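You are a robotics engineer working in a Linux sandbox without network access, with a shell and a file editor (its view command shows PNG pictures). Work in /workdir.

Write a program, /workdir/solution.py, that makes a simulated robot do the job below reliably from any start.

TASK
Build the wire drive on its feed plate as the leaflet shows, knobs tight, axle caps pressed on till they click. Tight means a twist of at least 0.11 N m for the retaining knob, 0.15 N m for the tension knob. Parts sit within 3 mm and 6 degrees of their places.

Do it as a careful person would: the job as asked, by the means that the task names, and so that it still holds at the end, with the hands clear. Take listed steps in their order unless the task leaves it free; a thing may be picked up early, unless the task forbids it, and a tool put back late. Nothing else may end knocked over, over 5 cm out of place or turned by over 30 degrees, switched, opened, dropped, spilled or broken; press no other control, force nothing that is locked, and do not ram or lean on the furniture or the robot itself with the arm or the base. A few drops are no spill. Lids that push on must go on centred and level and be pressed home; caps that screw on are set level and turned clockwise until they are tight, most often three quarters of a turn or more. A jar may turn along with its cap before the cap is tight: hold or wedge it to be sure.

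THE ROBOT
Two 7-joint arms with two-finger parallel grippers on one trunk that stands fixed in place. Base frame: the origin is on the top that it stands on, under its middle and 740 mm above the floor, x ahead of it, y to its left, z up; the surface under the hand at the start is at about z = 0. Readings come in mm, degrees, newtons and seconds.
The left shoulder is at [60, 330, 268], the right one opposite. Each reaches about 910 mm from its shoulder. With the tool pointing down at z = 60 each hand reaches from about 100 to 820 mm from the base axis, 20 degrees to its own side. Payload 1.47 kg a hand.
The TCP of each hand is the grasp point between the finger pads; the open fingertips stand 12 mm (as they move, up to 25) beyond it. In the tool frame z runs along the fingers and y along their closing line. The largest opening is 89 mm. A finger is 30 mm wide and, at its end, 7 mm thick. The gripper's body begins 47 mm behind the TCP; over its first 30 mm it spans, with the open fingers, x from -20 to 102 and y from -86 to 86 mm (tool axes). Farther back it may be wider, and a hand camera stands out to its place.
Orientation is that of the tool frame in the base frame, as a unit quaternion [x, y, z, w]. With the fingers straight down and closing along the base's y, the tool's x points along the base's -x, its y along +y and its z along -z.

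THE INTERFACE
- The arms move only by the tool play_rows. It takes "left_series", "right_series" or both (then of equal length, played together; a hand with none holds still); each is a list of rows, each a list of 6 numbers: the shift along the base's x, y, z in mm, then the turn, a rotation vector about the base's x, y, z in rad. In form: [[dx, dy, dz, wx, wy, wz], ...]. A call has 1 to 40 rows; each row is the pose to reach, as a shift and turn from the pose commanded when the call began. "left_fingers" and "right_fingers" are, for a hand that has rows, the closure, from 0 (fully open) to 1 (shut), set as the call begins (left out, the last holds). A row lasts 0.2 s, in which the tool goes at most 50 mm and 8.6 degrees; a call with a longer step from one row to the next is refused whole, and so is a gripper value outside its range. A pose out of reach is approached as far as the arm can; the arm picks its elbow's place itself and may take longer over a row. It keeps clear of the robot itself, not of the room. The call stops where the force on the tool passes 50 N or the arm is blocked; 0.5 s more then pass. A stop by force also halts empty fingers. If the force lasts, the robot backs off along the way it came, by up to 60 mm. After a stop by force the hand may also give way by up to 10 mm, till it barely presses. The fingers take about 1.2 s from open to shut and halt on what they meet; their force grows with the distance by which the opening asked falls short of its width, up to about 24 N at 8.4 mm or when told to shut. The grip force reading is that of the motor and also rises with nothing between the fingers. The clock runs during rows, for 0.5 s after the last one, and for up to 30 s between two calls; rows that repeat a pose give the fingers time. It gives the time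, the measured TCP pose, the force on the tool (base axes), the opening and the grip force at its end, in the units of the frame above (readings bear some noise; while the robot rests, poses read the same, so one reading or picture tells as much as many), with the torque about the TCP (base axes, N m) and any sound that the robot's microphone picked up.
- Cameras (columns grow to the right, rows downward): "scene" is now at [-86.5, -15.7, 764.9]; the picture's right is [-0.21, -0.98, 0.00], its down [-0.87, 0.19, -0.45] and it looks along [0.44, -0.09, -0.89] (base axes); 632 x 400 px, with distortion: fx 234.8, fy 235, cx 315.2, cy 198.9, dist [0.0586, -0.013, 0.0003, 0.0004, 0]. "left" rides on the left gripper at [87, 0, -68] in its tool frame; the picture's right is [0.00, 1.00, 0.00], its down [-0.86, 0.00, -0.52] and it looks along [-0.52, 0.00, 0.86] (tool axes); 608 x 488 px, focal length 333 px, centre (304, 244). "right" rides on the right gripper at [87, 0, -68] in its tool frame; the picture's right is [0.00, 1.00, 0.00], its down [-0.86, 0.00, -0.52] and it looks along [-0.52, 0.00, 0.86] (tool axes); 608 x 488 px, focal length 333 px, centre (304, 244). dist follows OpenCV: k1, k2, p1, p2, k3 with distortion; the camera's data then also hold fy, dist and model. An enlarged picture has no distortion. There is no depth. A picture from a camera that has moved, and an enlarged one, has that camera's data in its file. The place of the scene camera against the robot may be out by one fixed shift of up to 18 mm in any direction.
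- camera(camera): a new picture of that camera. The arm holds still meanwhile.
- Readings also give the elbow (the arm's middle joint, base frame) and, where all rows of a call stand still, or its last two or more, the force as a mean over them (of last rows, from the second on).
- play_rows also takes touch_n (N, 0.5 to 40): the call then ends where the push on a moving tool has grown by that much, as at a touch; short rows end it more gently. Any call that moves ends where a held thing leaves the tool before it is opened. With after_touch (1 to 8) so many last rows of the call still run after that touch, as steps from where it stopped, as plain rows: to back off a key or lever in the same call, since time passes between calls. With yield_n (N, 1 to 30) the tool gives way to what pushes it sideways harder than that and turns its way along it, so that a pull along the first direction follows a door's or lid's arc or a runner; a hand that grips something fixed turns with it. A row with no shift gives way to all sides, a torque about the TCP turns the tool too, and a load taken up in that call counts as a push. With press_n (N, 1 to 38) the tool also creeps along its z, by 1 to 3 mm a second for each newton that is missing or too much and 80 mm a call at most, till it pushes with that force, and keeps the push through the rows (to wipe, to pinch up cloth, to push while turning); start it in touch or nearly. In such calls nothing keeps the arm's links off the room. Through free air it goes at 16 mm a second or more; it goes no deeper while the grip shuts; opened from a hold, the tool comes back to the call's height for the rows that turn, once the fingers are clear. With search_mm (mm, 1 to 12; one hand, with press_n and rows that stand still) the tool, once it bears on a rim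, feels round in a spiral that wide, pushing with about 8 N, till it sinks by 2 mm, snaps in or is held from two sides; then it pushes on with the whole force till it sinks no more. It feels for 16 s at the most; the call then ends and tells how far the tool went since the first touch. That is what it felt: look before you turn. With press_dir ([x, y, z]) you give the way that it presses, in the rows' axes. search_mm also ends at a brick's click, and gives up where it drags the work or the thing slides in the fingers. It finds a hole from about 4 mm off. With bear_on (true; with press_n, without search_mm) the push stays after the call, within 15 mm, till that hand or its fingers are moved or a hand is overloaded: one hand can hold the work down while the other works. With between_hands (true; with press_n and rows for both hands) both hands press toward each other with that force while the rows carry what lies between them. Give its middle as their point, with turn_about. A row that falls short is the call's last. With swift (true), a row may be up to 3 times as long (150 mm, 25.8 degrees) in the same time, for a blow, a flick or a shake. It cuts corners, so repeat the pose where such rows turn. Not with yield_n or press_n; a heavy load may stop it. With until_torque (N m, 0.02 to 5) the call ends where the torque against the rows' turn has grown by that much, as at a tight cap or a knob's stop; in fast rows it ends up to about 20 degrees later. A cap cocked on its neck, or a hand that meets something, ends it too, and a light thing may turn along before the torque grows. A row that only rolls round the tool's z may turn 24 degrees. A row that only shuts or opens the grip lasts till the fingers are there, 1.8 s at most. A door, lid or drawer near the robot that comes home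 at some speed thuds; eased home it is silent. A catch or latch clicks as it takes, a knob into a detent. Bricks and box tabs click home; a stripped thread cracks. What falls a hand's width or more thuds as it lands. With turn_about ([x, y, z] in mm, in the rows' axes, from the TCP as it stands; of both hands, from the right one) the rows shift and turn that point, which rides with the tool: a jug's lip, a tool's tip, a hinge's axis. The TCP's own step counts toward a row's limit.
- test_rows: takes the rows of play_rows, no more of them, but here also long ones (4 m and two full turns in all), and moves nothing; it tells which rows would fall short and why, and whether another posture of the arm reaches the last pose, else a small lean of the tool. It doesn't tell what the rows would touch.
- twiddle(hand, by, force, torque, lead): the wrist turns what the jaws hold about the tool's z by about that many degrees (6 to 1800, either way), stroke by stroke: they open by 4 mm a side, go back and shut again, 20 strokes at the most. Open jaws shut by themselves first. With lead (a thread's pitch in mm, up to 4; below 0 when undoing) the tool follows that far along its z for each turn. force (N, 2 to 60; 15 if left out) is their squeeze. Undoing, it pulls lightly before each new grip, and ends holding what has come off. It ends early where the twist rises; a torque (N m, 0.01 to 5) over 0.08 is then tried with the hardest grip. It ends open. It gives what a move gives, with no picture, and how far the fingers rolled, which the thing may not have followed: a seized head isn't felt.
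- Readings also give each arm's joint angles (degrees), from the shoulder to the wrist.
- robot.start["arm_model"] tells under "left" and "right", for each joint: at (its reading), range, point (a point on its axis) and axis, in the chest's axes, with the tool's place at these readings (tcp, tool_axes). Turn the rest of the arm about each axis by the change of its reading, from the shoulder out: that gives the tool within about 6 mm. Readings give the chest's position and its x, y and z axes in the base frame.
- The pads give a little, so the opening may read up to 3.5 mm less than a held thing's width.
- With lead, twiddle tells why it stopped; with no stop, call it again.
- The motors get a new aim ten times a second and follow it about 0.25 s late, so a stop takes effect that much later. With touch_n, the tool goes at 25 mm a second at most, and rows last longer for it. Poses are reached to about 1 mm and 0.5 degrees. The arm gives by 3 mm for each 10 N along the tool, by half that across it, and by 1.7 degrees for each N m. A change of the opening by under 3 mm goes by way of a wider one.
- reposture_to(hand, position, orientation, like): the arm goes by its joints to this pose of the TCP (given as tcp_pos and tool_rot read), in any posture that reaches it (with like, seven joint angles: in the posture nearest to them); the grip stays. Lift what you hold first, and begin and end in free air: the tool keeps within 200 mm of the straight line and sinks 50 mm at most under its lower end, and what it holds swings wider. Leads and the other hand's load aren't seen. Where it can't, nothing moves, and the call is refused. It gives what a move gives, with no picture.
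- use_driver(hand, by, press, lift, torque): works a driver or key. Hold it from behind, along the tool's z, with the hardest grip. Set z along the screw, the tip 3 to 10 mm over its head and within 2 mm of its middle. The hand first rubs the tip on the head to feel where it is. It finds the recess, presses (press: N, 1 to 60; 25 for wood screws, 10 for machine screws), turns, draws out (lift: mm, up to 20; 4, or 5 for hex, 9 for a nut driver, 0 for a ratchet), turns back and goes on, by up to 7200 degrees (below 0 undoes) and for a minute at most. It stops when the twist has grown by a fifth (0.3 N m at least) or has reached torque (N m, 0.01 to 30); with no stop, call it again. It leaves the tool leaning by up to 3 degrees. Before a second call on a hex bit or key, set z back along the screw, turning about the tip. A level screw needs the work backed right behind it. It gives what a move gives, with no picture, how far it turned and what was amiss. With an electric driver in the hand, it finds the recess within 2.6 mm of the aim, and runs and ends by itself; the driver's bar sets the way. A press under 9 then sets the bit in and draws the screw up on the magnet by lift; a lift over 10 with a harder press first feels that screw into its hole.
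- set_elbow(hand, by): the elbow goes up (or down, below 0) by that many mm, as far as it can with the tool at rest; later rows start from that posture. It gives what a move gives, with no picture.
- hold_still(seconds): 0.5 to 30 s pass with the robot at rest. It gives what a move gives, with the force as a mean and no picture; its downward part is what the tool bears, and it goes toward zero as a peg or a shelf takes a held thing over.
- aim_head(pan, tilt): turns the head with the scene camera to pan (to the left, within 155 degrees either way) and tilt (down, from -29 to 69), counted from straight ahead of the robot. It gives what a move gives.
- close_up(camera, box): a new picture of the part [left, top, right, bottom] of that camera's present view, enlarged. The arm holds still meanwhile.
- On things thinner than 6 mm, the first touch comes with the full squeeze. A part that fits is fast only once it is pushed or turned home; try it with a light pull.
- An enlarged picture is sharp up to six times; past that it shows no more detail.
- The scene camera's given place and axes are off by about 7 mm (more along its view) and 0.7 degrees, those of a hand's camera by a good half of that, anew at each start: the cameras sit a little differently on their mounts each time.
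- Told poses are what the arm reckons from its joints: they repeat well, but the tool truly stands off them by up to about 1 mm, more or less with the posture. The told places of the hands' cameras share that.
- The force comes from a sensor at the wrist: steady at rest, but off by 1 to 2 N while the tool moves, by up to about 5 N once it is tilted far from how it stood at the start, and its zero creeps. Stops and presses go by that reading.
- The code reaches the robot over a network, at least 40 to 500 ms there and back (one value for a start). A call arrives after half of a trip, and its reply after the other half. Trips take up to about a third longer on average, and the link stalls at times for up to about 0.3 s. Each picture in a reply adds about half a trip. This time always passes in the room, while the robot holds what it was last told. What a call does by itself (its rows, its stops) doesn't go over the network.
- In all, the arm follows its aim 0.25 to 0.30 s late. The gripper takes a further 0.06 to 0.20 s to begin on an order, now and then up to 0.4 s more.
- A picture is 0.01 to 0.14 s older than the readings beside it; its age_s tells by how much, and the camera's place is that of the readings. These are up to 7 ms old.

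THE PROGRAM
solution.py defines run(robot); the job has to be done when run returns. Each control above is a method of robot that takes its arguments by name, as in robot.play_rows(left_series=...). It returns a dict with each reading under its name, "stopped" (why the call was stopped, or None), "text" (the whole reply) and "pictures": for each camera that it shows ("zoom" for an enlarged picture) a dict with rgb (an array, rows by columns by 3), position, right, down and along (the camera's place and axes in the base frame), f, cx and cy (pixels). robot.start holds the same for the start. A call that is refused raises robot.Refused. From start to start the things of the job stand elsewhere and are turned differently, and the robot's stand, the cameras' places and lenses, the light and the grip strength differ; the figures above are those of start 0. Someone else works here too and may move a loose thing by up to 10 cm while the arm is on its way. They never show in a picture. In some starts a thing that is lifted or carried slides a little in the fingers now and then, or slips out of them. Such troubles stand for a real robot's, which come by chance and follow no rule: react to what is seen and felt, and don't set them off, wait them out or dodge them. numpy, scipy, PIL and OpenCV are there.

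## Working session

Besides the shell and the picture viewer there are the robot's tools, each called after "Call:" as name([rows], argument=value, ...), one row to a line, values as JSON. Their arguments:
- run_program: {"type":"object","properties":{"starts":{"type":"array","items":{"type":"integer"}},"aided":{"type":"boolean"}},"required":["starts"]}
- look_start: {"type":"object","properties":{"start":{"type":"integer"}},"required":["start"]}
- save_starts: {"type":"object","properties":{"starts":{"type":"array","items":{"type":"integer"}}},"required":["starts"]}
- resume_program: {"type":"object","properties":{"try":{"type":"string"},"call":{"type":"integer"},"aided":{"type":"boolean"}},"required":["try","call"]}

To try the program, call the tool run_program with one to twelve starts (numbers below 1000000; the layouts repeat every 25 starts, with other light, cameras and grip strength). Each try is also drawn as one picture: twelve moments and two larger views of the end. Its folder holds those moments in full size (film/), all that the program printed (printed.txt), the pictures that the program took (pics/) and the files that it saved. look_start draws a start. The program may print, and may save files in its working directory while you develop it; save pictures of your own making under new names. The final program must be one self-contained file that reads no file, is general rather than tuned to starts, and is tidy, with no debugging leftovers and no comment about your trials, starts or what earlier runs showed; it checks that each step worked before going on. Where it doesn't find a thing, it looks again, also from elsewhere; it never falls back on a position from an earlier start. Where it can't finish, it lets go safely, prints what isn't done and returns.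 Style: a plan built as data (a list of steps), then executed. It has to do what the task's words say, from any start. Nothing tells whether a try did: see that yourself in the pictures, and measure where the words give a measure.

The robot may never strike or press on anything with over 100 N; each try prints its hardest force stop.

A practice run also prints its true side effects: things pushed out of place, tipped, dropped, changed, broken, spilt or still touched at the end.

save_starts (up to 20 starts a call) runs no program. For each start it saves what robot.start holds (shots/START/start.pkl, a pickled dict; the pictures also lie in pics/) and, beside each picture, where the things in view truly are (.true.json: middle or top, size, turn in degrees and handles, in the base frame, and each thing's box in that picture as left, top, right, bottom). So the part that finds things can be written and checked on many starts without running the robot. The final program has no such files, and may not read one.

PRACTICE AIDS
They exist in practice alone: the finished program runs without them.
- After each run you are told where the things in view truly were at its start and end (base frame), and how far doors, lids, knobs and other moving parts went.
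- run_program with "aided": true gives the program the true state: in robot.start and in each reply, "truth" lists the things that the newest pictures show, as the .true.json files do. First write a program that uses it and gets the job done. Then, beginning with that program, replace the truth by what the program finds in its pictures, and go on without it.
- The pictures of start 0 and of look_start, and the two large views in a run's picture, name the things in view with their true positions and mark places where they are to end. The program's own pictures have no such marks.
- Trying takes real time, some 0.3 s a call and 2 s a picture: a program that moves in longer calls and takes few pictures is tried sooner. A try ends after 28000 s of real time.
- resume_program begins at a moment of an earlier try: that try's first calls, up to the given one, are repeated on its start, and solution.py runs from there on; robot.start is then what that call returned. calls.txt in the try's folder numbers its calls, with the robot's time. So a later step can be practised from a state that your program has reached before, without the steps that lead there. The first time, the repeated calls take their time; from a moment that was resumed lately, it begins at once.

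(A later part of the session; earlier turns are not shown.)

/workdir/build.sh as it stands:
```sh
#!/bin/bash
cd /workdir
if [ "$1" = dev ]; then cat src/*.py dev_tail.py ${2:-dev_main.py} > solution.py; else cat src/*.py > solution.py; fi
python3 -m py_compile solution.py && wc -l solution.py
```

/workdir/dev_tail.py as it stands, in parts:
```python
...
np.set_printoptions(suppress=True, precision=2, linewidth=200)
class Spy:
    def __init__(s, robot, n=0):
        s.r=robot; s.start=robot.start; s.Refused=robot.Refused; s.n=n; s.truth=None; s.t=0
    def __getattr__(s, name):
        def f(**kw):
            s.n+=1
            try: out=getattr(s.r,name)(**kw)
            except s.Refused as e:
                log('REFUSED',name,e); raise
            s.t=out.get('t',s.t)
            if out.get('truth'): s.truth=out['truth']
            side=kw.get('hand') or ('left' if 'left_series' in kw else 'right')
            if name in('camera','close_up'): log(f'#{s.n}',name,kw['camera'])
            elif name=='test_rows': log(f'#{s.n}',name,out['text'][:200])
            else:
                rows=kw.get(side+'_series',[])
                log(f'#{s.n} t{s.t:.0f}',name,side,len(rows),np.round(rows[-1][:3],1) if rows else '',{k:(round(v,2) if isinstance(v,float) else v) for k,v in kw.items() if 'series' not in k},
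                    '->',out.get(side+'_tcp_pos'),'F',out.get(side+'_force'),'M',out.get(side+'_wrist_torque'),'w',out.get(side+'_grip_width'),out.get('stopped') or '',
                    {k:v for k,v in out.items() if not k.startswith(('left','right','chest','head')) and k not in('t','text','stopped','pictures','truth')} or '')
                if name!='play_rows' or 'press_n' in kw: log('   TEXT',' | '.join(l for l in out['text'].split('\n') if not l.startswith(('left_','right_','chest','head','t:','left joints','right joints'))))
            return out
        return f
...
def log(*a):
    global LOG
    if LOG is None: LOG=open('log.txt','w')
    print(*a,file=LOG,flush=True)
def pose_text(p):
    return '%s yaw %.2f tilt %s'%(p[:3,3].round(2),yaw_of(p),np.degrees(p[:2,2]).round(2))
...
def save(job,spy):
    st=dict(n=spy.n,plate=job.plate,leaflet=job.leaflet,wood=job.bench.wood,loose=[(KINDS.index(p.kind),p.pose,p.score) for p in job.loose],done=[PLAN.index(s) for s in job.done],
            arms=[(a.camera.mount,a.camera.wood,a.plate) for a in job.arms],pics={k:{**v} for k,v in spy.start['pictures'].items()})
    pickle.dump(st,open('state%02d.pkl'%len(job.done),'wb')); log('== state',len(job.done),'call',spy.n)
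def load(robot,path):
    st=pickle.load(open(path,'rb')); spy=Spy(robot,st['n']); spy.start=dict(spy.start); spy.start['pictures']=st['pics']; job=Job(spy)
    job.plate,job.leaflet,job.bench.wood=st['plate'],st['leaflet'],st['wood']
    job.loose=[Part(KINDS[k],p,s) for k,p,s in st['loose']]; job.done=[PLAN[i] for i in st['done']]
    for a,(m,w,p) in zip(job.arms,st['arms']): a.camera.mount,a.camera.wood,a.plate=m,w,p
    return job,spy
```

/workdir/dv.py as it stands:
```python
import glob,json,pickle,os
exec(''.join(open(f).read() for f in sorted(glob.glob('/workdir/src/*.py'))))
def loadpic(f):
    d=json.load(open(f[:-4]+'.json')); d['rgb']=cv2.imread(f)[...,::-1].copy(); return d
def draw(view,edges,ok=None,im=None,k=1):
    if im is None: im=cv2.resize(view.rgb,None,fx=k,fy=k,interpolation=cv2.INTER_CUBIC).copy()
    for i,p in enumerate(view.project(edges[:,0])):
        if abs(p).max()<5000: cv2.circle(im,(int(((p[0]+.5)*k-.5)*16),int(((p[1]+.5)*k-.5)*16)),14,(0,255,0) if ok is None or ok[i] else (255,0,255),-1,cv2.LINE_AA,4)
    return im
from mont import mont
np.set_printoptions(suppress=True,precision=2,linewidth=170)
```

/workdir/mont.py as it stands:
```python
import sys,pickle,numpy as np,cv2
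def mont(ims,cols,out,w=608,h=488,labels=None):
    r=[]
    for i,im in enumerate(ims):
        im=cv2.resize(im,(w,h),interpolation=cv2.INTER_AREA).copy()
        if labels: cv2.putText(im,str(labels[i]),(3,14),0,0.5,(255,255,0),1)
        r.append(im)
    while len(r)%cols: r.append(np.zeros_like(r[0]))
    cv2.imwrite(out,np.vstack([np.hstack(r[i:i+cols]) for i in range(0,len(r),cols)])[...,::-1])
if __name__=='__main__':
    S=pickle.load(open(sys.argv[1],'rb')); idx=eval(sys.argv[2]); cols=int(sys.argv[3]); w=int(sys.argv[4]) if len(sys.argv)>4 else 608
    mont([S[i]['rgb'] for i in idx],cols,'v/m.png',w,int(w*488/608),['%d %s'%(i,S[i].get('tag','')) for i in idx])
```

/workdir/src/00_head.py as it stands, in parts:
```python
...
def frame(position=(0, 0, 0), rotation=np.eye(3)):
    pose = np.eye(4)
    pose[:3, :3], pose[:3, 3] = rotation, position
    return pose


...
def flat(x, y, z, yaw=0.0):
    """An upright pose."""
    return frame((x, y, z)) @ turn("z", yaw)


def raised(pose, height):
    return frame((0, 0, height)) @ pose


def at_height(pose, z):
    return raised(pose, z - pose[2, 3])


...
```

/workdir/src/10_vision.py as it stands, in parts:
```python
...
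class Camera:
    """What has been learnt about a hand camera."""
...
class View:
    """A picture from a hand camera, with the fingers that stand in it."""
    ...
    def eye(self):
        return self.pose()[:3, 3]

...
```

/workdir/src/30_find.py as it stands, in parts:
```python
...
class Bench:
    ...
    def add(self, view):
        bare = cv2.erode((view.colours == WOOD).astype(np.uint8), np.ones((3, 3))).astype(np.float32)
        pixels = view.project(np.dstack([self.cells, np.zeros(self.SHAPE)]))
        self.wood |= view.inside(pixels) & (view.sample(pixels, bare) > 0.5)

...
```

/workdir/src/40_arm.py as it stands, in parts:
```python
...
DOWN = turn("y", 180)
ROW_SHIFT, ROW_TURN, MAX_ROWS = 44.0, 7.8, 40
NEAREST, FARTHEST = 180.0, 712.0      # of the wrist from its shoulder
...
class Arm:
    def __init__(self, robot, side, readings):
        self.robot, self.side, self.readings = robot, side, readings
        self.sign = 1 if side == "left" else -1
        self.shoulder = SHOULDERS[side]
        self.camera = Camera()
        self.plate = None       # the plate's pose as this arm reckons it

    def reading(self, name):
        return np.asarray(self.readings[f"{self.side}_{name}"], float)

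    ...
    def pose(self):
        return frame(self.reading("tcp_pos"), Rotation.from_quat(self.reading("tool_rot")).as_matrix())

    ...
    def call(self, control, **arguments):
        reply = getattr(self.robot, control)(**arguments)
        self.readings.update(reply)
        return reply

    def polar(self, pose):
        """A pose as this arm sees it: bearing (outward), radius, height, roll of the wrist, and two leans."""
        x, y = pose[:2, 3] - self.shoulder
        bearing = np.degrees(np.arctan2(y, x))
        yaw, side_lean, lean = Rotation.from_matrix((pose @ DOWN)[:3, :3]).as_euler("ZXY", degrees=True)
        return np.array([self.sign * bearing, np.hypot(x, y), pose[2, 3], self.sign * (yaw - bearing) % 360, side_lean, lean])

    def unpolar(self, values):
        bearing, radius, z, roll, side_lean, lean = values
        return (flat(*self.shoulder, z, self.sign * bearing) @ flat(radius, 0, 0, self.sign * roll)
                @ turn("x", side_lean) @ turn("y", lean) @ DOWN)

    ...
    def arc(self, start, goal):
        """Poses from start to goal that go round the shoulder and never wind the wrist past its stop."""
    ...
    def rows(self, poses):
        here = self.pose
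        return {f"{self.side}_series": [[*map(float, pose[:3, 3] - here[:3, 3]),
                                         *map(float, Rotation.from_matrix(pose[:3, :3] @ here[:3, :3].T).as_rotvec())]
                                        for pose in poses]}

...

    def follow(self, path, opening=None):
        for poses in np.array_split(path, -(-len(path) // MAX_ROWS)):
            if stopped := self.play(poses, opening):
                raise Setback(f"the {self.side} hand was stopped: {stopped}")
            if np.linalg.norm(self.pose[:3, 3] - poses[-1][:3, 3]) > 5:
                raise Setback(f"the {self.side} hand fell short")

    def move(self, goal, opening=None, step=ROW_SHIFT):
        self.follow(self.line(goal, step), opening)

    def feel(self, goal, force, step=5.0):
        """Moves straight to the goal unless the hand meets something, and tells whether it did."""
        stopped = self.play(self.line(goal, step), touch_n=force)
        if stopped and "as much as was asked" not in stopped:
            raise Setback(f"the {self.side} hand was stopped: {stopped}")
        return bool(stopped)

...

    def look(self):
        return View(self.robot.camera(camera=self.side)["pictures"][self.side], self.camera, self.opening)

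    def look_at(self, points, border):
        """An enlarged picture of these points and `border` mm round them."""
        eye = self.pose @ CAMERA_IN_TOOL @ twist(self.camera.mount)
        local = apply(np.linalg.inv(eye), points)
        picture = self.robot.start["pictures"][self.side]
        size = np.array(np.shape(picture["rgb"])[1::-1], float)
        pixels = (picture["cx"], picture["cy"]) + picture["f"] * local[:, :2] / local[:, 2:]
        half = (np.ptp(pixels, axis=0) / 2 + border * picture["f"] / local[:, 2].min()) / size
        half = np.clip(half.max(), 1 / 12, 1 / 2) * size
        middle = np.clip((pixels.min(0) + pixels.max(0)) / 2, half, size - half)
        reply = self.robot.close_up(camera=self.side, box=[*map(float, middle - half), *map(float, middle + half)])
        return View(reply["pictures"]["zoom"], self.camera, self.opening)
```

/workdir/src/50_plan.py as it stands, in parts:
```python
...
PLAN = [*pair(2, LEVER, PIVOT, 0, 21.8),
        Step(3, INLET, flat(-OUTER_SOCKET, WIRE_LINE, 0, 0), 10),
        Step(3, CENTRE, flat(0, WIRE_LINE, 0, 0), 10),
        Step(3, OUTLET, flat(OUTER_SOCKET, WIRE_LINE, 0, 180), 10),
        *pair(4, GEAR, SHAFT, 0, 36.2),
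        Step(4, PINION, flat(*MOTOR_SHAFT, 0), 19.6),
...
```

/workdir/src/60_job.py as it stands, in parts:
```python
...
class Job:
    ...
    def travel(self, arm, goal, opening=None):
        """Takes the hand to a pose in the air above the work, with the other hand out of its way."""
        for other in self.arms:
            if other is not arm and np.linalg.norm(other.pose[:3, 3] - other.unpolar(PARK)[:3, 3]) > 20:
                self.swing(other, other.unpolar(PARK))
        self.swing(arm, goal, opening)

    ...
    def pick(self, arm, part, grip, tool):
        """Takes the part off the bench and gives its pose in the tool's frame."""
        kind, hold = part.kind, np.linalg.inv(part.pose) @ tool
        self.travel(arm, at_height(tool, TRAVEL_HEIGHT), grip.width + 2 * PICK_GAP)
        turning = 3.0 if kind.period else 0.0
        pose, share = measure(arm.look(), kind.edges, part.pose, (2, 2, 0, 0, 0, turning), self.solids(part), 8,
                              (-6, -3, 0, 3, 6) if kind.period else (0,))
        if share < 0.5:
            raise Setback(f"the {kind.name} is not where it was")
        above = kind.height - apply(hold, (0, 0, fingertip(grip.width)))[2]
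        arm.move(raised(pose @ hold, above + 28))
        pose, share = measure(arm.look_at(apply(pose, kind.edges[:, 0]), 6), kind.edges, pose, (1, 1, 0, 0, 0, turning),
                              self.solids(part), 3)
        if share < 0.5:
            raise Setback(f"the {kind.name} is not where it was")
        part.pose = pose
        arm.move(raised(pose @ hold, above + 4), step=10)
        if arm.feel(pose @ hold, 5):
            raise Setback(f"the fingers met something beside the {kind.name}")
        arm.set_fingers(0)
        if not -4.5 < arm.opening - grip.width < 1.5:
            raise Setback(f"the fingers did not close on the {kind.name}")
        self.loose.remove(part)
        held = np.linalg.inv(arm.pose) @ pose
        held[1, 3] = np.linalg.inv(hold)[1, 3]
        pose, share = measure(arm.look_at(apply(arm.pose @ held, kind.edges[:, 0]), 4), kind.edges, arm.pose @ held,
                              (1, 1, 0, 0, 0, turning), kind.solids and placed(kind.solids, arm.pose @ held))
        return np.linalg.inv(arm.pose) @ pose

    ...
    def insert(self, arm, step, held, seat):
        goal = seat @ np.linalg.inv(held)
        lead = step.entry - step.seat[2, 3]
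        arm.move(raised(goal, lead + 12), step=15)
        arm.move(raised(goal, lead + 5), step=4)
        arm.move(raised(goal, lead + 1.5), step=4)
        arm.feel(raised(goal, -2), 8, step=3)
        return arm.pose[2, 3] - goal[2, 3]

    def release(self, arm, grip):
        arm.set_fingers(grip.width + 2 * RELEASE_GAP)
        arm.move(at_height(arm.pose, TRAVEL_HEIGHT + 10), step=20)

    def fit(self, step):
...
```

View /workdir/v/m.png

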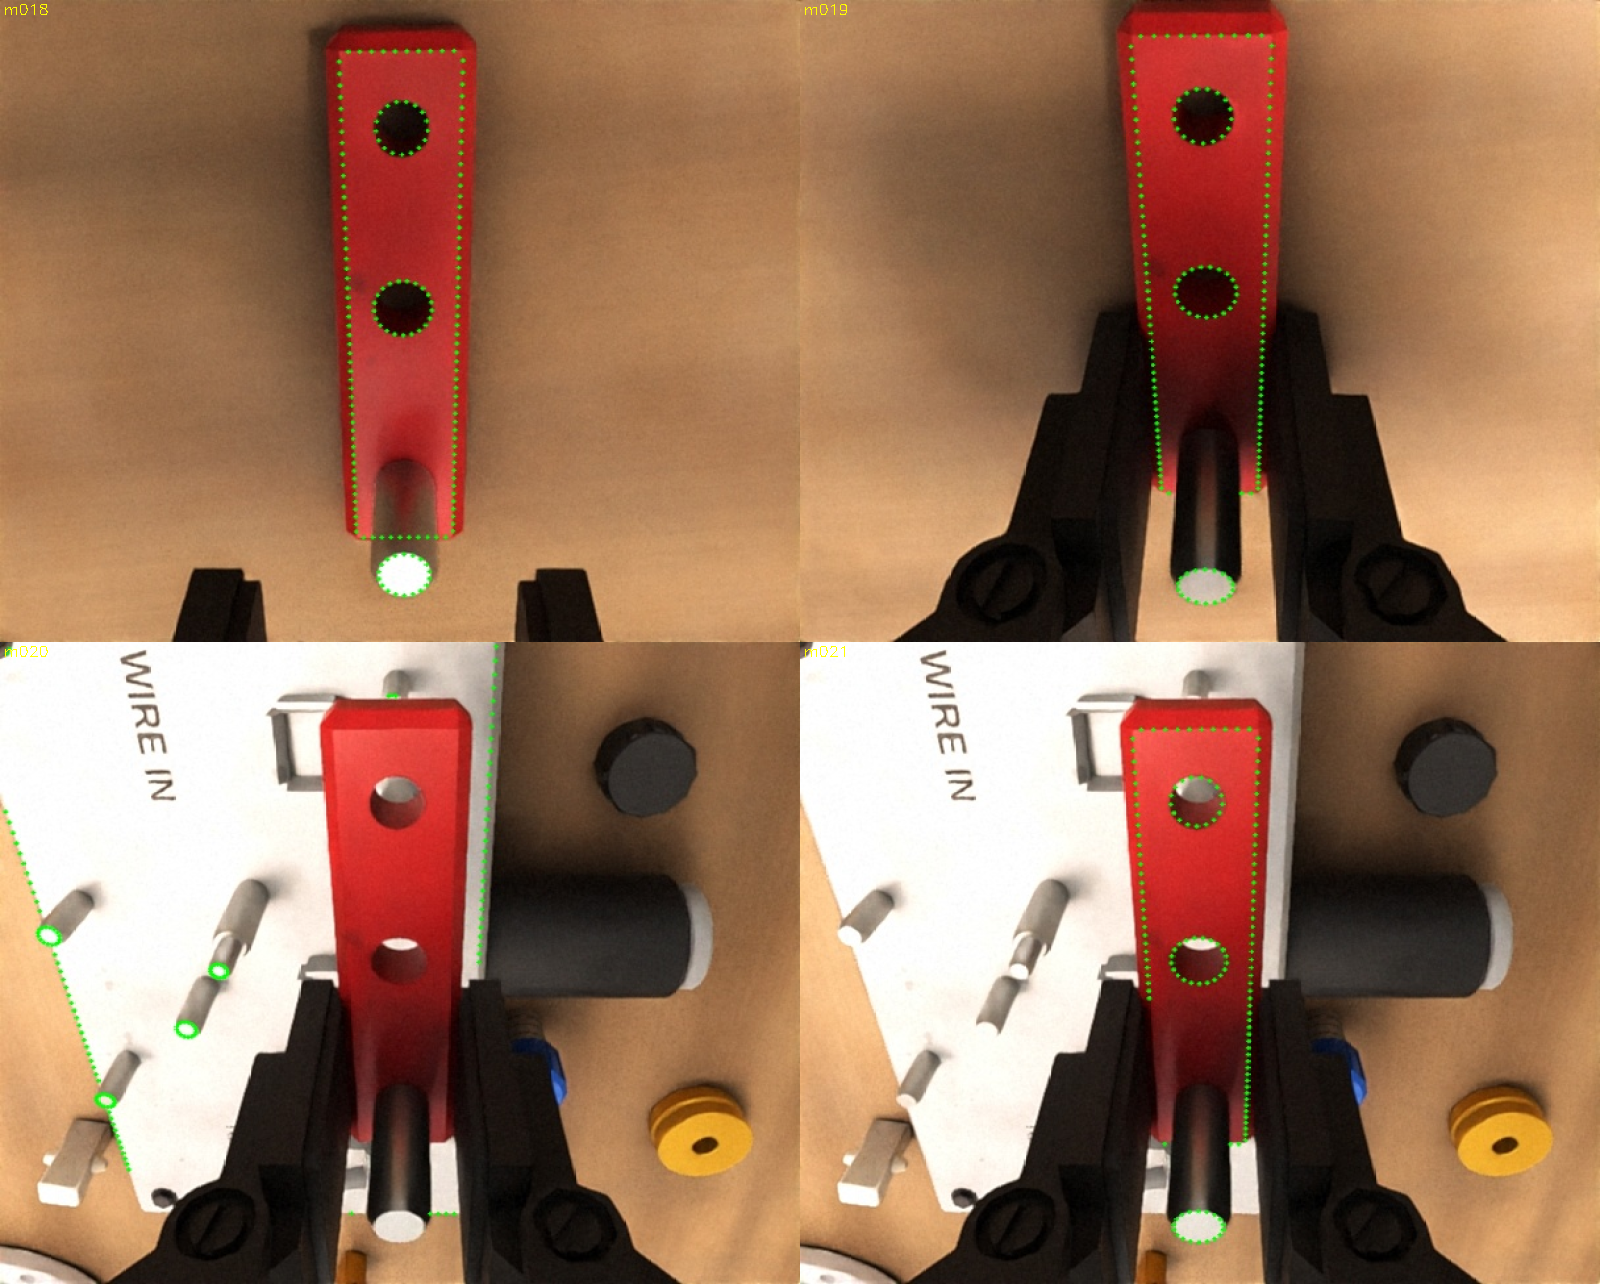

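```bash
cd /workdir && python3 - <<'EOF'
from dv import *
import re
L=open('runs/012_start0/log.txt').read().split('\n')
last=None
fs=sorted(f for f in glob.glob('runs/012_start0/pics/*.png') if '/000' not in f)
i=0
for l in L:
    m=re.search(r'-> (\[.*?\])',l)
    if m: last=np.array(eval(m.group(1)))
    if re.match(r'#\d+ (camera|close_up)',l):
        p=loadpic(fs[i]); v=View(p,Camera()); i+=1
        print(l[:22].ljust(22),last,v.tool[:3,3]-last,p.get('age_s'))
print(json.load(open(fs[-1][:-4]+'.json')))
EOF
cat runs/008_start0/printed.txt | head -50 | cut -c1-200
```

```text
#4 camera left         [237.3 710.5 309.5] [ 0.07  0.56 -0.64] 0.121
#6 camera left         [449.7 487.4 310.8] [-0.65  0.7  -0.64] 0.121
#8 camera left         [454.6 186.2 310.5] [-0.41  1.17 -0.84] 0.102
#10 camera left        [282.7 -25.8 309.7] [-0.09  1.15 -0.8 ] 0.108
#13 camera right       [ 237.8 -710.8  310.3] [0.1  0.6  0.36] 0.119
#15 camera right       [ 449.2 -487.1  309.8] [0.13 0.95 0.51] 0.125
#17 camera right       [ 454.1 -185.9  310.1] [ 0.16 -0.06  0.12] 0.097
#19 camera right       [282.2  25.6 309.8] [0.78 0.29 0.68] 0.099
#21 camera right       [186.6 -57.2 164.6] [0.48 0.64 0.45] 0.123
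#23 camera right       [256.6 -72.6 165.3] [0.38 0.49 0.6 ] 0.117
#25 camera right       [324.2 -40.6 165.1] [0.43 0.02 0.28] 0.101
#27 camera right       [250.4 -43.7 165.1] [0.79 0.29 0.73] 0.108
#30 camera left        [186.1 -47.7 164.3] [ 0.1   0.83 -0.82] 0.109
#32 camera left        [260.2 -43.2 164.8] [-1.12  0.65  0.05] 0.12
#34 camera left        [318.6 -85.9 165.2] [-0.13  0.45 -0.47] 0.118
#36 camera left        [248.7 -71.1 165.5] [ 0.04  0.5  -0.74] 0.099
#39 camera right       [ 413.9 -331.2  145.6] [0.36 0.17 0.53] 0.12
#41 close_up right     [ 414.5 -328.5   86.2] [0.57 0.3  0.81] 0.122
#45 close_up right     [ 414.6 -329.6   26.9] [0.31 0.42 0.55] 0.121
#48 close_up right     [292.5 -20.4 144.5] [0.99 0.68 0.38] 0.116
{'position': [294.0, 66.6, 212.9], 'right': [1.0, -0.0036, -0.003], 'down': [-0.0014, -0.858, 0.5135], 'along': [-0.0044, -0.5135, -0.858], 'f': 507.4, 'cx': 308.0, 'cy': 210.1, 'age_s': 0.116}
go right [ 330 -330  320] -> [ 329.7 -329.6  319.3] ang 0.34 None [63.3, -59.2, -36.3, 134.6, -31.0, 97.5, -141.9]
go left [330 250 200] -> [329.6 249.8 200.1] ang 0.30 None [15.4, -37.3, 1.1, 154.3, 0.6, 62.8, -73.8]
hold 5.9 [329.7, 249.5, 200.5] [-0.706, 0.708, 0.0, 0.002] [0.2, 0.0, 0.1] 88.8 None None
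hold 7.3 [329.7, 249.5, 200.5] [-0.706, 0.708, 0.0, 0.002] [0.2, 0.0, 0.1] 88.8 None None
hold 8.7 [329.7, 249.5, 200.5] [-0.706, 0.708, 0.0, 0.002] [0.3, 0.1, 0.1] 88.8 None None
step 0.3 9.9 [329.7, 249.5, 200.5] [-0.706, 0.708, 0.0, 0.002] [0.2, 0.2, 0.1] 88.8 None None
step 0.3 10.9 [330.6, 249.5, 200.2] [-0.706, 0.708, -0.001, 0.003] [0.3, 0.0, 0.1] 88.8 None None
step 0.3 12.0 [330.6, 249.5, 200.1] [-0.706, 0.708, 0.0, 0.002] [0.1, 0.1, 0.2] 88.8 None None
step -0.3 13.1 [330.6, 249.5, 200.1] [-0.706, 0.708, -0.001, 0.003] [0.2, 0.0, 0.1] 88.8 None None
step -0.3 14.1 [330.6, 249.5, 200.1] [-0.706, 0.708, -0.001, 0.003] [0.3, -0.1, 0.2] 88.8 None None
step -0.3 15.2 [329.9, 249.7, 200.1] [-0.706, 0.708, 0.0, 0.002] [0.2, 0.0, 0.2] 88.8 None None
step 1 16.3 [330.9, 249.4, 200.1] [-0.706, 0.708, -0.001, 0.003] [0.2, 0.2, 0.1] 88.8 None None
step -1 17.3 [329.5, 249.5, 199.9] [-0.706, 0.708, 0.0, 0.002] [0.1, 0.1, 0.1] 88.8 None None
go left [340 300  50] -> [340.1 300.   50.3] ang 0.37 None [11.6, -14.3, -6.5, 166.6, -2.8, 27.8, -82.2]
fing 20.2 [340.1, 300.0, 50.4] [-0.707, 0.708, -0.001, -0.002] [0.0, -0.1, 0.0] 88.8 None None
touch 25.4 [340.5, 299.9, 12.4] [-0.707, 0.708, -0.001, -0.001] [-0.3, -0.1, 0.8] 88.8 stopped in row 21 (left hand): the force on the tool changed by as much as was asked; the commanded pose now lies
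t: 25.4
left_tcp_pos: [340.5, 299.9, 12.4]
left_tool_rot: [-0.707, 0.708, -0.001, -0.001]
left_force: [-0.3, -0.1, 0.8]
left_wrist_torque: [0.03, -0.03, 0.0]
left_grip_width: 88.8
left_grasp_force: 0.0
left_joint angles: [12.6, -4.0, -7.0, 167.0, -0.9, 17.0, -83.6]
left_elbow: [92.0, 329.0, 564.2]
right_tcp_pos: [329.8, -329.6, 320.3]
right_tool_rot: [0.0, 1.0, -0.001, 0.001]
right_force: [-0.2, 0.1, 0.0]
right_wrist_torque: [-0.03, -0.04, 0.0]
right_grip_width: 88.8
right_grasp_force: 0.0
right_joint angles: [63.4, -58.9, -36.2, 134.3, -30.9, 97.7, -141.9]
right_elbow: [-15.0, -549.0, 456.0]
left joints allow a turn about the tool's z of: [90.0, -260.0]
chest position: [0.0, 0.1, 268.0]
chest axes: [[1.0, 0.0, 0.0], [0.0, 1.0, 0.0], [0.0, 0.0, 1.0]]
head pan, tilt: [-12.0, 62.9]
stopped in row 21 (left hand): the force on the tool changed by as much as was asked; the commanded pose now lies on the row's line, as far along as the tool got
hold 26.9 [340.6, 299.9, 12.4] [-0.707, 0.708, -0.001, -0.001] [-0.2, 0.0, 0.3] 88.8 None None
up 28.0 [339.7, 300.1, 32.2] [0.71, -0.705, 0.001, 0.001] [0.2, -0.2, -0.1] 88.8 None None
fing 29.9 [339.9, 300.1, 32.0] [0.71, -0.705, 0.001, 0.002] [0.0, -0.1, 0.0] 44.4 None None
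touch 32.0 [340.6, 300.3, 23.8] [0.709, -0.705, 0.001, 0.002] [-0.2, -0.2, 1.3] 44.4 stopped in row 6 (left hand): the force on the tool changed by as much as was asked; the commanded pose now lies on
hold 33.6 [340.6, 300.3, 23.8] [0.709, -0.705, 0.001, 0.002] [-0.2, -0.2, 0.9] 44.4 None None
up 34.9 [340.1, 300.4, 43.5] [0.709, -0.705, 0.001, 0.002] [0.0, 0.1, -0.2] 44.4 None None
fing 36.5 [340.5, 300.3, 43.5] [0.709, -0.705, 0.001, 0.002] [0.1, 0.0, 0.0] 17.8 None None
touch 39.6 [341.2, 300.4, 25.5] [0.709, -0.705, 0.001, 0.002] [0.0, 0.0, 0.8] 17.8 stopped in row 11 (left hand): the force on the tool changed by as much as was asked; the commanded pose now lies on 
hold 41.1 [341.2, 300.4, 25.5] [0.71, -0.705, 0.001, 0.002] [0.0, -0.1, 0.5] 17.8 None None
up 42.1 [340.2, 300.4, 45.9] [0.709, -0.705, 0.001, 0.001] [0.2, 0.1, -0.1] 17.8 None None
fing 43.6 [340.3, 300.4, 45.7] [0.71, -0.705, 0.0, 0.002] [0.1, -0.1, -0.1] 0.0 None None
touch 47.0 [340.6, 300.3, 24.3] [0.709, -0.705, 0.001, 0.002] [-0.4, 0.1, 0.7] 0.0 stopped in row 13 (left hand): the force on the tool changed by as much as was asked; the commanded pose now lies on 
```

```bash
cd /workdir && cat > x_main.py <<'EOF'
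def run(robot):
    spy=Spy(robot); job=Job(spy)
    arm=job.arms[1]
    def off(tag):
        v=arm.look(); print(tag,'tcp',arm.pose[:3,3],'cam-tcp',v.tool[:3,3]-arm.pose[:3,3],'rot',np.degrees(Rotation.from_matrix(v.tool[:3,:3]@arm.pose[:3,:3].T).as_rotvec()))
    for yaw in (90,-90,180):
        job.travel(arm,flat(290,-20,160,yaw)@DOWN); off('a')
        arm.call('hold_still',seconds=0.5); off('b')
    def raw(rows):
        arm.call('play_rows',right_series=[[*map(float,r),0,0,0] for r in rows]); return arm.pose[:3,3]
    p0=arm.pose[:3,3]
    for ax in range(3):
        e=np.eye(3)[ax]
        for sg in (1,-1):
            raw([e*sg*5]); print('ax',ax,sg,raw([-e*sg*5])-p0,end=' ')
        print()
    rng=np.random.default_rng(0)
    for name,amps in (('slow',[2,2,-1.6,-1.6,1.2,1.2,-.9,-.9,.6,.6,-.3,-.3,0]),('down',[0])):
      for i in range(5):
        d=rng.normal(size=3)*5; raw([d]); a=raw([-d])-p0
        if name=='slow': b=raw([np.array([1,.3,0.])*k for k in amps]+[np.array([.3,-1,0.])*k for k in amps])-p0
        else:
            raw([(0,0,15)]); b=raw([(0,0,-z) for z in (3,6,9,12,15)])-p0
        print(name,a,b)
    for i in range(5):
        d=rng.normal(size=3)*5; raw([d]); a=raw([-d])-p0
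        raw([(3,3,12)]); b=raw([(-3*z,-3*z,-12*z) for z in (.25,.5,.75,1)])-p0; c=raw([(0,0,-z) for z in (3,6,9)])-p0; raw([(0,0,9)])
        print('diag',a,b,c)
EOF
./build.sh dev x_main.py
```

```text
1259 solution.py
```

Call:
run_program(starts=[0], aided=true)

```text
start 0: the program ran to its end; ended at 152 s after 90 calls; force stops 0; side effects: none; picture: runs/013_start0/film.png
truly, at the start (base frame, mm): pressure lever middle [90.0, 137.0, 17.0], turned -64.0 degrees; carrier gear middle [98.0, -37.0, 5.0], turned 75.0 degrees; grooved drive roller middle [269.0, 145.0, 8.0], turned -28.0 degrees; smooth pressure roller middle [359.0, 179.0, 8.0], turned -103.0 degrees; pressure lever middle [435.0, -332.0, 17.0], turned -6.0 degrees; carrier gear middle [184.0, -305.0, 5.0], turned -115.0 degrees; grooved drive roller middle [419.0, -171.0, 8.0], turned -89.0 degrees; smooth pressure roller middle [588.0, -397.0, 8.0], turned -11.0 degrees; motor pinion middle [449.0, 105.0, 13.0], turned 2.0 degrees; inlet guide middle [412.0, 47.0, 18.0], turned 92.0 degrees; centre guide middle [145.0, -180.0, 18.0], turned 169.0 degrees; outlet guide middle [257.0, -288.0, 18.0], turned 66.0 degrees; gear guard middle [210.0, 273.0, 15.0], turned -45.0 degrees; retaining knob middle [367.0, -6.0, 8.0], turned 121.0 degrees; tension knob middle [373.0, 102.0, 20.0], turned 108.0 degrees; axle cap middle [177.0, 55.0, 7.0], turned 20.0 degrees
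truly, at the end (base frame, mm): pressure lever middle [90.0, 137.0, 17.0], turned -64.0 degrees; carrier gear middle [98.0, -37.0, 5.0], turned 75.0 degrees; grooved drive roller middle [269.0, 145.0, 8.0], turned -28.0 degrees; smooth pressure roller middle [359.0, 179.0, 8.0], turned -103.0 degrees; pressure lever middle [435.0, -332.0, 17.0], turned -6.0 degrees; carrier gear middle [184.0, -305.0, 5.0], turned -115.0 degrees; grooved drive roller middle [419.0, -171.0, 8.0], turned -89.0 degrees; motor pinion middle [449.0, 105.0, 13.0], turned 2.0 degrees; inlet guide middle [412.0, 47.0, 18.0], turned 92.0 degrees; centre guide middle [145.0, -180.0, 18.0], turned 169.0 degrees; outlet guide middle [257.0, -288.0, 18.0], turned 66.0 degrees; gear guard middle [210.0, 273.0, 15.0], turned -45.0 degrees; retaining knob middle [367.0, -6.0, 8.0], turned 121.0 degrees; tension knob middle [373.0, 102.0, 20.0], turned 108.0 degrees; axle cap middle [177.0, 55.0, 7.0], turned 20.0 degrees; retaining knob middle [309.0, -417.0, 8.0], turned 111.0 degrees
a tcp [289.9 -19.7 160.6] cam-tcp [0.3  0.64 0.26] rot [-0.05  0.15  0.1 ]
b tcp [289.7 -19.6 160.4] cam-tcp [0.49 0.45 0.47] rot [ 0.12 -0.02  0.04]
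a tcp [290.5 -20.1 159.8] cam-tcp [0.39 0.46 0.34] rot [0.05 0.03 0.06]
b tcp [290.4 -20.1 159.8] cam-tcp [0.43 0.46 0.33] rot [0.06 0.03 0.1 ]
a tcp [290.  -20.  159.5] cam-tcp [0.42 0.35 1.39] rot [ 0.1  -0.11  0.22]
b tcp [290. -20. 160.] cam-tcp [0.42 0.38 0.8 ] rot [-0.02  0.01  0.03]
ax 0 1 [-0.2 -0.4  0. ] ax 0 -1 [-0.1  0.  -0.1] 
ax 1 1 [ 0.1  0.1 -0.3] ax 1 -1 [-0.4 -0.3 -0.6] 
ax 2 1 [ 0.1 -0.1 -0.5] ax 2 -1 [-0.2 -0.3  0.1] 
slow [-0.3 -0.3 -0.5] [-0.7  0.4  0.4]
slow [-0.6 -0.5  0.2] [-0.6  0.4 -0.3]
slow [-0.7 -0.3 -0.7] [-0.6  0.1 -0.7]
slow [-0.4  0.  -0.3] [-0.5 -0.4 -0.7]
slow [-0.6 -0.5 -0.3] [-0.4  0.3 -0.5]
down [-0.4 -0.3 -0.4] [-0.3  0.  -0.2]
down [-0.1  0.  -0.4] [-0.4 -0.1 -0.1]
down [-0.5 -0.3 -0.2] [-0.3 -0.3  0. ]
down [-0.7 -0.3 -0.2] [-0.1 -0.2 -0.1]
down [ 0.2 -0.2 -0.2] [-0.2 -0.1  0. ]
diag [-0.5 -0.2 -0.1] [0.1 0.1 0.3] [-0.3 -0.6 -9.6]
diag [-0.4 -0.4 -0.1] [ 0.2 -0.1 -0.4] [-0.5 -0.7 -9. ]
diag [-0.5 -0.2 -0.4] [-0.6  0.5  0.1] [-0.5  0.  -9.6]
diag [-0.3 -0.5 -0.1] [-0.2 -0.2 -0.7] [-0.3 -0.4 -9.4]
diag [-0.4 -0.2  0.1] [ 0.2 -0.3  0. ] [-0.5 -0.3 -9.1]
```

```bash
cd /workdir
python3 - <<'EOF'
s=open('src/40_arm.py').read()
s=s.replace('''        self.plate = None       # the plate's pose as this arm reckons it
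''','''        self.plate = None              # the plate's pose as this arm reckons it
        self.offset = np.zeros(3)      # from the TCP as it is read to the TCP as the camera's place has it
''')
s=s.replace('''frame(self.reading("tcp_pos"), Rot''','''frame(self.reading("tcp_pos") + self.offset, Rot''')
s=s.replace('''    def follow(self, path, opening=None):
        for poses''','''    def follow(self, path, opening=None):
        path = path + SETTLING_ROWS * path[-1:]
        for poses in''').replace("for poses in in","for poses in")
s=s.replace("ROW_SHIFT, ROW_TURN, MAX_ROWS = 44.0, 7.8, 40","ROW_SHIFT, ROW_TURN, MAX_ROWS, SETTLING_ROWS = 44.0, 7.8, 40, 2")
s=s.replace('''    def look(self):
        return View(self.robot.camera(camera=self.side)["pictures"][self.side], self.camera, self.opening)
''','''    def view(self, picture):
        view = View(picture, self.camera, self.opening)
        self.offset = view.tool[:3, 3] - self.reading("tcp_pos")
        return view

    def look(self):
        return self.view(self.robot.camera(camera=self.side)["pictures"][self.side])
''')
s=s.replace('''return View(reply["pictures"]["zoom"], self.camera, self.opening)''','''return self.view(reply["pictures"]["zoom"])''')
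open('src/40_arm.py','w').write(s)
s=open('src/60_job.py').read()
s=s.replace('''        arm.move(raised(goal, lead + 12), step=15)
        arm.move(raised(goal, lead + 5), step=4)
        arm.move(raised(goal, lead + 1.5), step=4)
        arm.feel(raised(goal, -2), 8, step=3)
''','''        arm.move(raised(goal, lead + 9), step=12)
        arm.move(raised(goal, lead + 2), step=3)
        log('   lateral error', (arm.pose - goal)[:2, 3])
        arm.feel(at_height(arm.pose, goal[2, 3] - 2), 8, step=3)
        log('   lateral error', (arm.pose - goal)[:2, 3])
''')
s=s.replace("arm.move(raised(pose @ hold, above + 28))","arm.move(raised(pose @ hold, above + 28), step=20)")
open('src/60_job.py','w').write(s)
s=open('dev_tail.py').read()
s=s.replace("log(f'#{s.n} t{s.t:.0f}',","log(f'#{s.n} t{s.t:.0f} r{time.time()-T0:.0f}',").replace("class Spy:","T0=time.time()\nclass Spy:")
s=s.replace("out.get('stopped') or '',","(out.get('stopped') or '')[:90],").replace("k.startswith(('left','right','chest','head'))","k.startswith(('left','right','chest','head','stopped'))")
open('dev_tail.py','w').write(s)
EOF
grep -n "def follow" -A4 src/40_arm.py
cat > dev_main.py <<'EOF'
def run(robot):
    job,spy=load(robot,'/workdir/runs/012_start0/state00.pkl')
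    for step in PLAN[:12]:
        log('=====',step.name)
        arm,grip,held,seat,short=job.fit(step)
        log('short',short,'held',pose_text(held),'grip',pose_text(np.linalg.inv(grip.tool)))
        print(step.name,arm.side,round(short,1),arm.reading('force'))
        job.release(arm,grip); job.done.append(step); save(job,spy)
        if short>3: break
EOF
./build.sh dev
```

```text
137:    def follow(self, path, opening=None):
138-        path = path + SETTLING_ROWS * path[-1:]
139-        for poses in np.array_split(path, -(-len(path) // MAX_ROWS)):
140-            if stopped := self.play(poses, opening):
141-                raise Setback(f"the {self.side} hand was stopped: {stopped}")
1249 solution.py
```

Call:
resume_program(try="012_start0", call=36, aided=true)

```text
start 0: the program crashed; ended at 132 s after 20 calls; force stops 0; side effects: none; picture: runs/014_start0/film.png
truly, at the start (base frame, mm): pressure lever middle [90.0, 137.0, 17.0], turned -64.0 degrees; carrier gear middle [98.0, -37.0, 5.0], turned 75.0 degrees; grooved drive roller middle [269.0, 145.0, 8.0], turned -28.0 degrees; smooth pressure roller middle [359.0, 179.0, 8.0], turned -103.0 degrees; pressure lever middle [435.0, -332.0, 17.0], turned -6.0 degrees; carrier gear middle [184.0, -305.0, 5.0], turned -115.0 degrees; grooved drive roller middle [419.0, -171.0, 8.0], turned -89.0 degrees; smooth pressure roller middle [588.0, -397.0, 8.0], turned -11.0 degrees; motor pinion middle [449.0, 105.0, 13.0], turned 2.0 degrees; inlet guide middle [412.0, 47.0, 18.0], turned 92.0 degrees; centre guide middle [145.0, -180.0, 18.0], turned 169.0 degrees; outlet guide middle [257.0, -288.0, 18.0], turned 66.0 degrees; gear guard middle [210.0, 273.0, 15.0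], turned -45.0 degrees; retaining knob middle [367.0, -6.0, 8.0], turned 121.0 degrees; tension knob middle [373.0, 102.0, 20.0], turned 108.0 degrees; axle cap middle [177.0, 55.0, 7.0], turned 20.0 degrees
truly, at the end (base frame, mm): pressure lever middle [90.0, 137.0, 17.0], turned -64.0 degrees; carrier gear middle [98.0, -37.0, 5.0], turned 75.0 degrees; grooved drive roller middle [269.0, 145.0, 8.0], turned -28.0 degrees; smooth pressure roller middle [359.0, 179.0, 8.0], turned -103.0 degrees; pressure lever middle [290.0, 1.0, 67.0], turned 90.0 degrees; carrier gear middle [184.0, -305.0, 5.0], turned -115.0 degrees; grooved drive roller middle [419.0, -171.0, 8.0], turned -89.0 degrees; inlet guide middle [412.0, 47.0, 18.0], turned 92.0 degrees; centre guide middle [145.0, -180.0, 18.0], turned 169.0 degrees; outlet guide middle [257.0, -288.0, 18.0], turned 66.0 degrees; gear guard middle [210.0, 273.0, 15.0], turned -45.0 degrees; retaining knob middle [367.0, -6.0, 8.0], turned 121.0 degrees; tension knob middle [373.0, 102.0, 20.0], turned 108.0 degrees; axle cap middle [177.0, 55.0, 7.0], turned 20.0 degrees; retaining knob middle [309.0, -417.0, 8.0], turned 111.0 degrees; tension knob middle [337.0, -117.0, 20.0], turned 175.0 degrees
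step 2: pressure lever on the wire-in side right -0.2 [ 0.2 -0.4  0.5]
the right hand fell short
Traceback (most recent call last):
  File "solution.py", line 1171, in fit
    held = self.pick(arm, part, grip, pick)
  File "solution.py", line 1108, in pick
    self.travel(arm, at_height(tool, TRAVEL_HEIGHT), grip.width + 2 * PICK_GAP)
    ~~~~~~~~~~~^^^^^^^^^^^^^^^^^^^^^^^^^^^^^^^^^^^^^^^^^^^^^^^^^^^^^^^^^^^^^^^^
  File "solution.py", line 1014, in travel
    self.swing(arm, goal, opening)
    ~~~~~~~~~~^^^^^^^^^^^^^^^^^^^^
  File "solution.py", line 1023, in swing
    arm.follow(path, opening)
    ~~~~~~~~~~^^^^^^^^^^^^^^^
  File "solution.py", line 823, in follow
    raise Setback(f"the {self.side} hand fell short")
<run_path>.Setback: the right hand fell short

During handling of the above exception, another exception occurred:

Traceback (most recent call last):
  File "solution.py", line 1245, in run
    arm,grip,held,seat,short=job.fit(step)
                             ~~~~~~~^^^^^^
  File "solution.py", line 1176, in fit
    self.look_for(step.kind, arm, part.place)
    ~~~~~~~~~~~~~^^^^^^^^^^^^^^^^^^^^^^^^^^^^
  File "solution.py", line 1076, in look_for
    self.travel(arm, pose, FULL_OPENING)
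    ~~~~~~~~~~~^^^^^^^^^^^^^^^^^^^^^^^^^
  File "solution.py", line 1014, in travel
    self.swing(arm, goal, opening)
    ~~~~~~~~~~^^^^^^^^^^^^^^^^^^^^
  File "solution.py", line 1022, in swing
    arm.move(start)
    ~~~~~~~~^^^^^^^
  File "solution.py", line 826, in move
    self.follow(self.line(goal, step), opening)
    ~~~~~~~~~~~^^^^^^^^^^^^^^^^^^^^^^^^^^^^^^^^
  File "solution.py", line 823, in follow
    raise Setback(f"the {self.side} hand fell short")
<run_path>.Setback: the right hand fell short
```

```bash
cd /workdir; cut -c1-230 runs/014_start0/log.txt | tail -32
```

```text
===== step 2: pressure lever on the wire-in side
#37 t95 r82 play_rows left 26 [-28.3 745.5 144.5] {} -> [220.5, 674.8, 309.5] F [0.5, -0.1, 0.0] M [0.0, 0.06, 0.01] w 88.8  
#38 t99 r86 play_rows right 13 [ 192.6  343.9 -164.8] {'right_fingers': 0.68} -> [413.8, -330.7, 145.2] F [-0.2, 0.0, -0.1] M [-0.01, -0.03, -0.01] w 28.1  
#39 camera right
   measure 1 pick d [ 0.04 -0.62  0.  ] dyaw -0.76 tilt [0. 0.] share 0.92 n 178
#40 t102 r90 play_rows right 5 [  0.1   0.2 -58.4] {} -> [414.0, -330.5, 86.8] F [0.2, -0.2, 0.3] M [0.02, 0.01, -0.01] w 28.1  
#41 close_up right
   measure 2 pick d [ 0.4  -0.09 -0.  ] dyaw -0.01 tilt [ 0. -0.] share 0.96 n 178
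#42 t105 r95 play_rows right 5 [  0.3   0.  -23.8] {} -> [414.0, -330.7, 63.0] F [-0.3, -0.1, -0.1] M [0.01, -0.06, 0.0] w 28.1  
#43 t107 r97 play_rows right 8 [  0.3   0.2 -36. ] {'touch_n': 5} -> [414.5, -330.1, 27.6] F [0.1, 0.0, 0.0] M [0.0, 0.01, -0.01] w 28.1  
#44 t108 r98 play_rows right 1 [0. 0. 0.] {'right_fingers': 1.0} -> [414.6, -330.0, 27.4] F [0.2, -0.1, 0.4] M [0.02, 0.01, -0.01] w 20.0  
#45 close_up right
   measure 3 pick d [ 0.09 -0.19 -0.  ] dyaw -0.05 tilt [-0. -0.] share 0.93 n 171
#46 t111 r104 play_rows right 7 [  0.   0. 118.] {} -> [414.0, -330.3, 144.7] F [0.4, 0.1, -0.1] M [-0.02, 0.06, -0.01] w 20.0  
#47 t115 r107 play_rows right 15 [-122.9  309.4    0.6] {} -> [291.0, -20.3, 145.6] F [0.0, 0.1, -0.1] M [-0.02, 0.0, -0.01] w 20.0  
#48 close_up right
   measure 4 sight d [-0.19  0.22  0.03] dyaw -0.02 tilt [0. 0.] share 0.87 n 139
   measure 5 sight d [ 0.6  -0.22 -0.47] dyaw 0.09 tilt [-0.33  0.36] share 0.95 n 171
#49 t118 r113 play_rows right 6 [ -0.7  -0.3 -37.2] {} -> [291.1, -21.3, 108.4] F [0.2, 0.0, -0.4] M [0.0, 0.03, -0.01] w 20.0  
#50 t120 r115 play_rows right 5 [-0.8  0.7 -7. ] {} -> [290.2, -20.5, 101.2] F [-0.1, 0.0, -0.6] M [-0.01, -0.02, 0.01] w 20.0  
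   lateral error [-0.1   0.06]
#51 t123 r117 play_rows right 9 [  0.    0.  -25.6] {'touch_n': 8} -> [290.3, -20.2, 77.4] F [0.2, -0.4, 0.5] M [-0.04, -0.02, -0.01] w 20.0 stopped in row 9 (right hand): the force on the tool changed by as much as was asked; the
   lateral error [0.   0.36]
short -0.22776693927568203 held [23.53  0.16 28.22] yaw 0.32 tilt [ 0.59 -0.18] grip [24.    0.   27.29] yaw 0.00 tilt [-0.  0.]
#52 t125 r120 play_rows right 1 [0. 0. 0.] {'right_fingers': 0.74} -> [290.3, -20.2, 77.3] F [-0.1, -0.2, 0.0] M [0.03, -0.03, 0.0] w 23.3  
#53 t127 r122 play_rows right 6 [ 0.   0.  77.3] {} -> [290.0, -20.3, 154.8] F [0.1, 0.0, 0.0] M [-0.01, 0.01, 0.0] w 23.3  
== state 1 call 53
===== step 2: pressure lever on the torch side
#54 t129 r124 play_rows right 10 [-210.6  176.6  -10.2] {'right_fingers': 0.68} -> [156.1, 118.1, 147.5] F [0.0, -0.1, -0.2] M [0.02, 0.02, 0.0] w 28.1  
#55 t130 r124 play_rows right 3 [ 0.   0.  -2.9] {'right_fingers': 0.68} -> [156.0, 117.5, 144.6] F [0.0, 0.3, -0.1] M [-0.05, 0.0, 0.01] w 28.1  
#56 t131 r127 play_rows right 3 [ 0.  0. 15.] {} -> [156.1, 118.0, 149.0] F [0.4, -0.2, -0.2] M [0.03, 0.06, 0.0] w 28.1  
```

View /workdir/runs/014_start0/film.png

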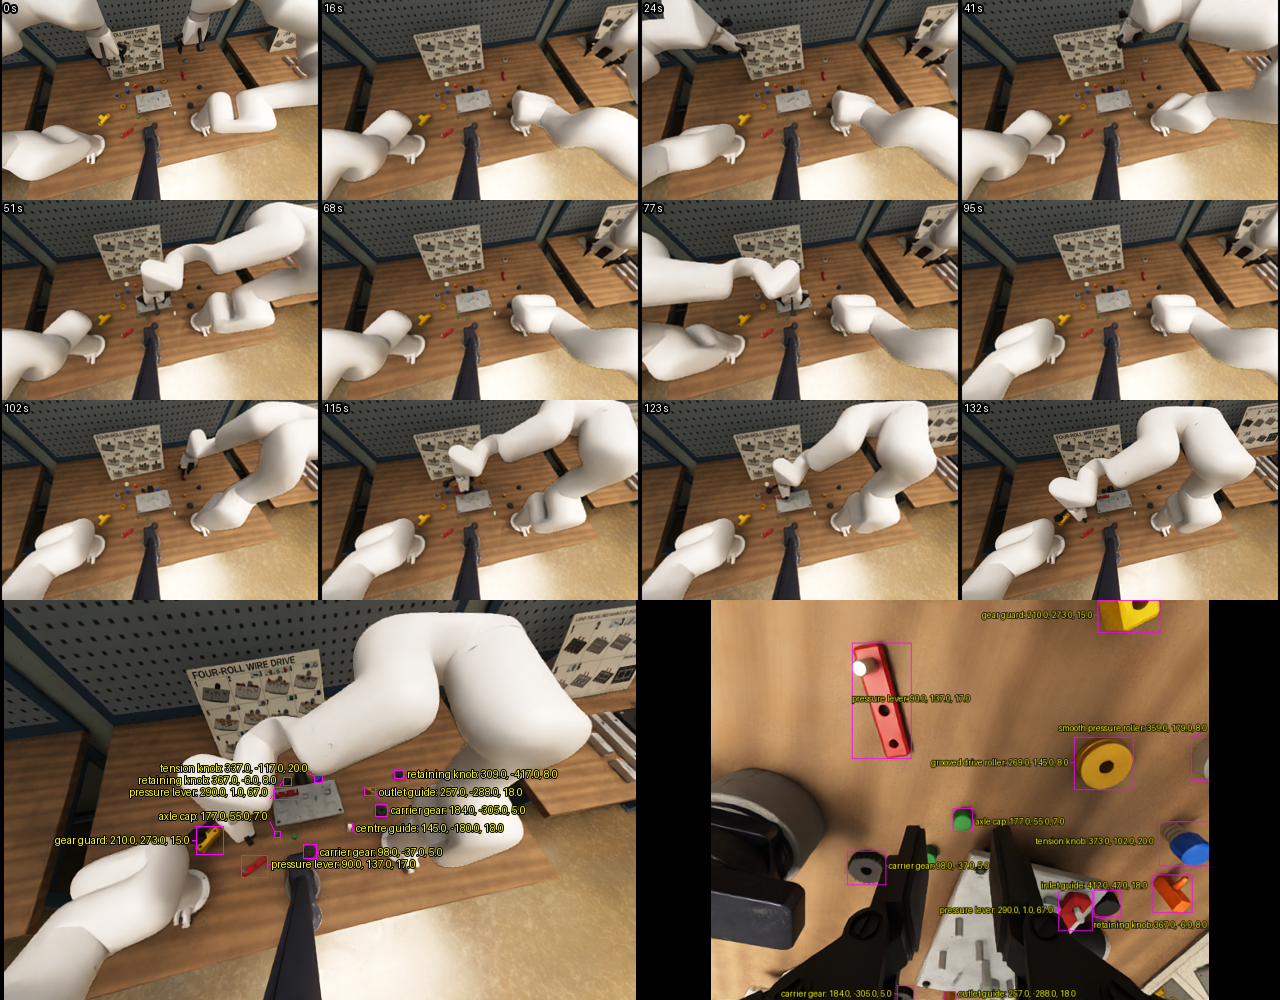

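```bash
cd /workdir
cat > x_main.py <<'EOF'
import re
def run(robot):
    job=Job(robot)
    arm=job.arms[1]
    why=set()
    for roll in (60,120,180,240,300):
        job.travel(arm,arm.unpolar((-50,400,145,roll,0,0)))
        print('roll',roll,arm.reading('joint angles'),arm.reading('elbow'))
        for z in (25,145):
            out=[]
            for y in (-150,-100,-50,0,50,100,150,200,260,330):
                xs=list(range(280,10,-10))
                def P(x):
                    v=arm.polar(flat(x,y,z)@DOWN); v[3]=roll; return arm.unpolar(v)
                pre=arm.arc(arm.pose,P(280))[::2][:12]
                t=robot.test_rows(**arm.rows(pre+[P(x) for x in xs]))['text']
                m=re.search(r'\(row (\d+): (.*?);',t)
                out.append(xs[max(0,int(m.group(1))-1-len(pre))] if m else 0)
                if m: why.add(m.group(2))
            print('  z',z,out)
    print(why)
EOF
./build.sh dev x_main.py
```

```text
1261 solution.py
```

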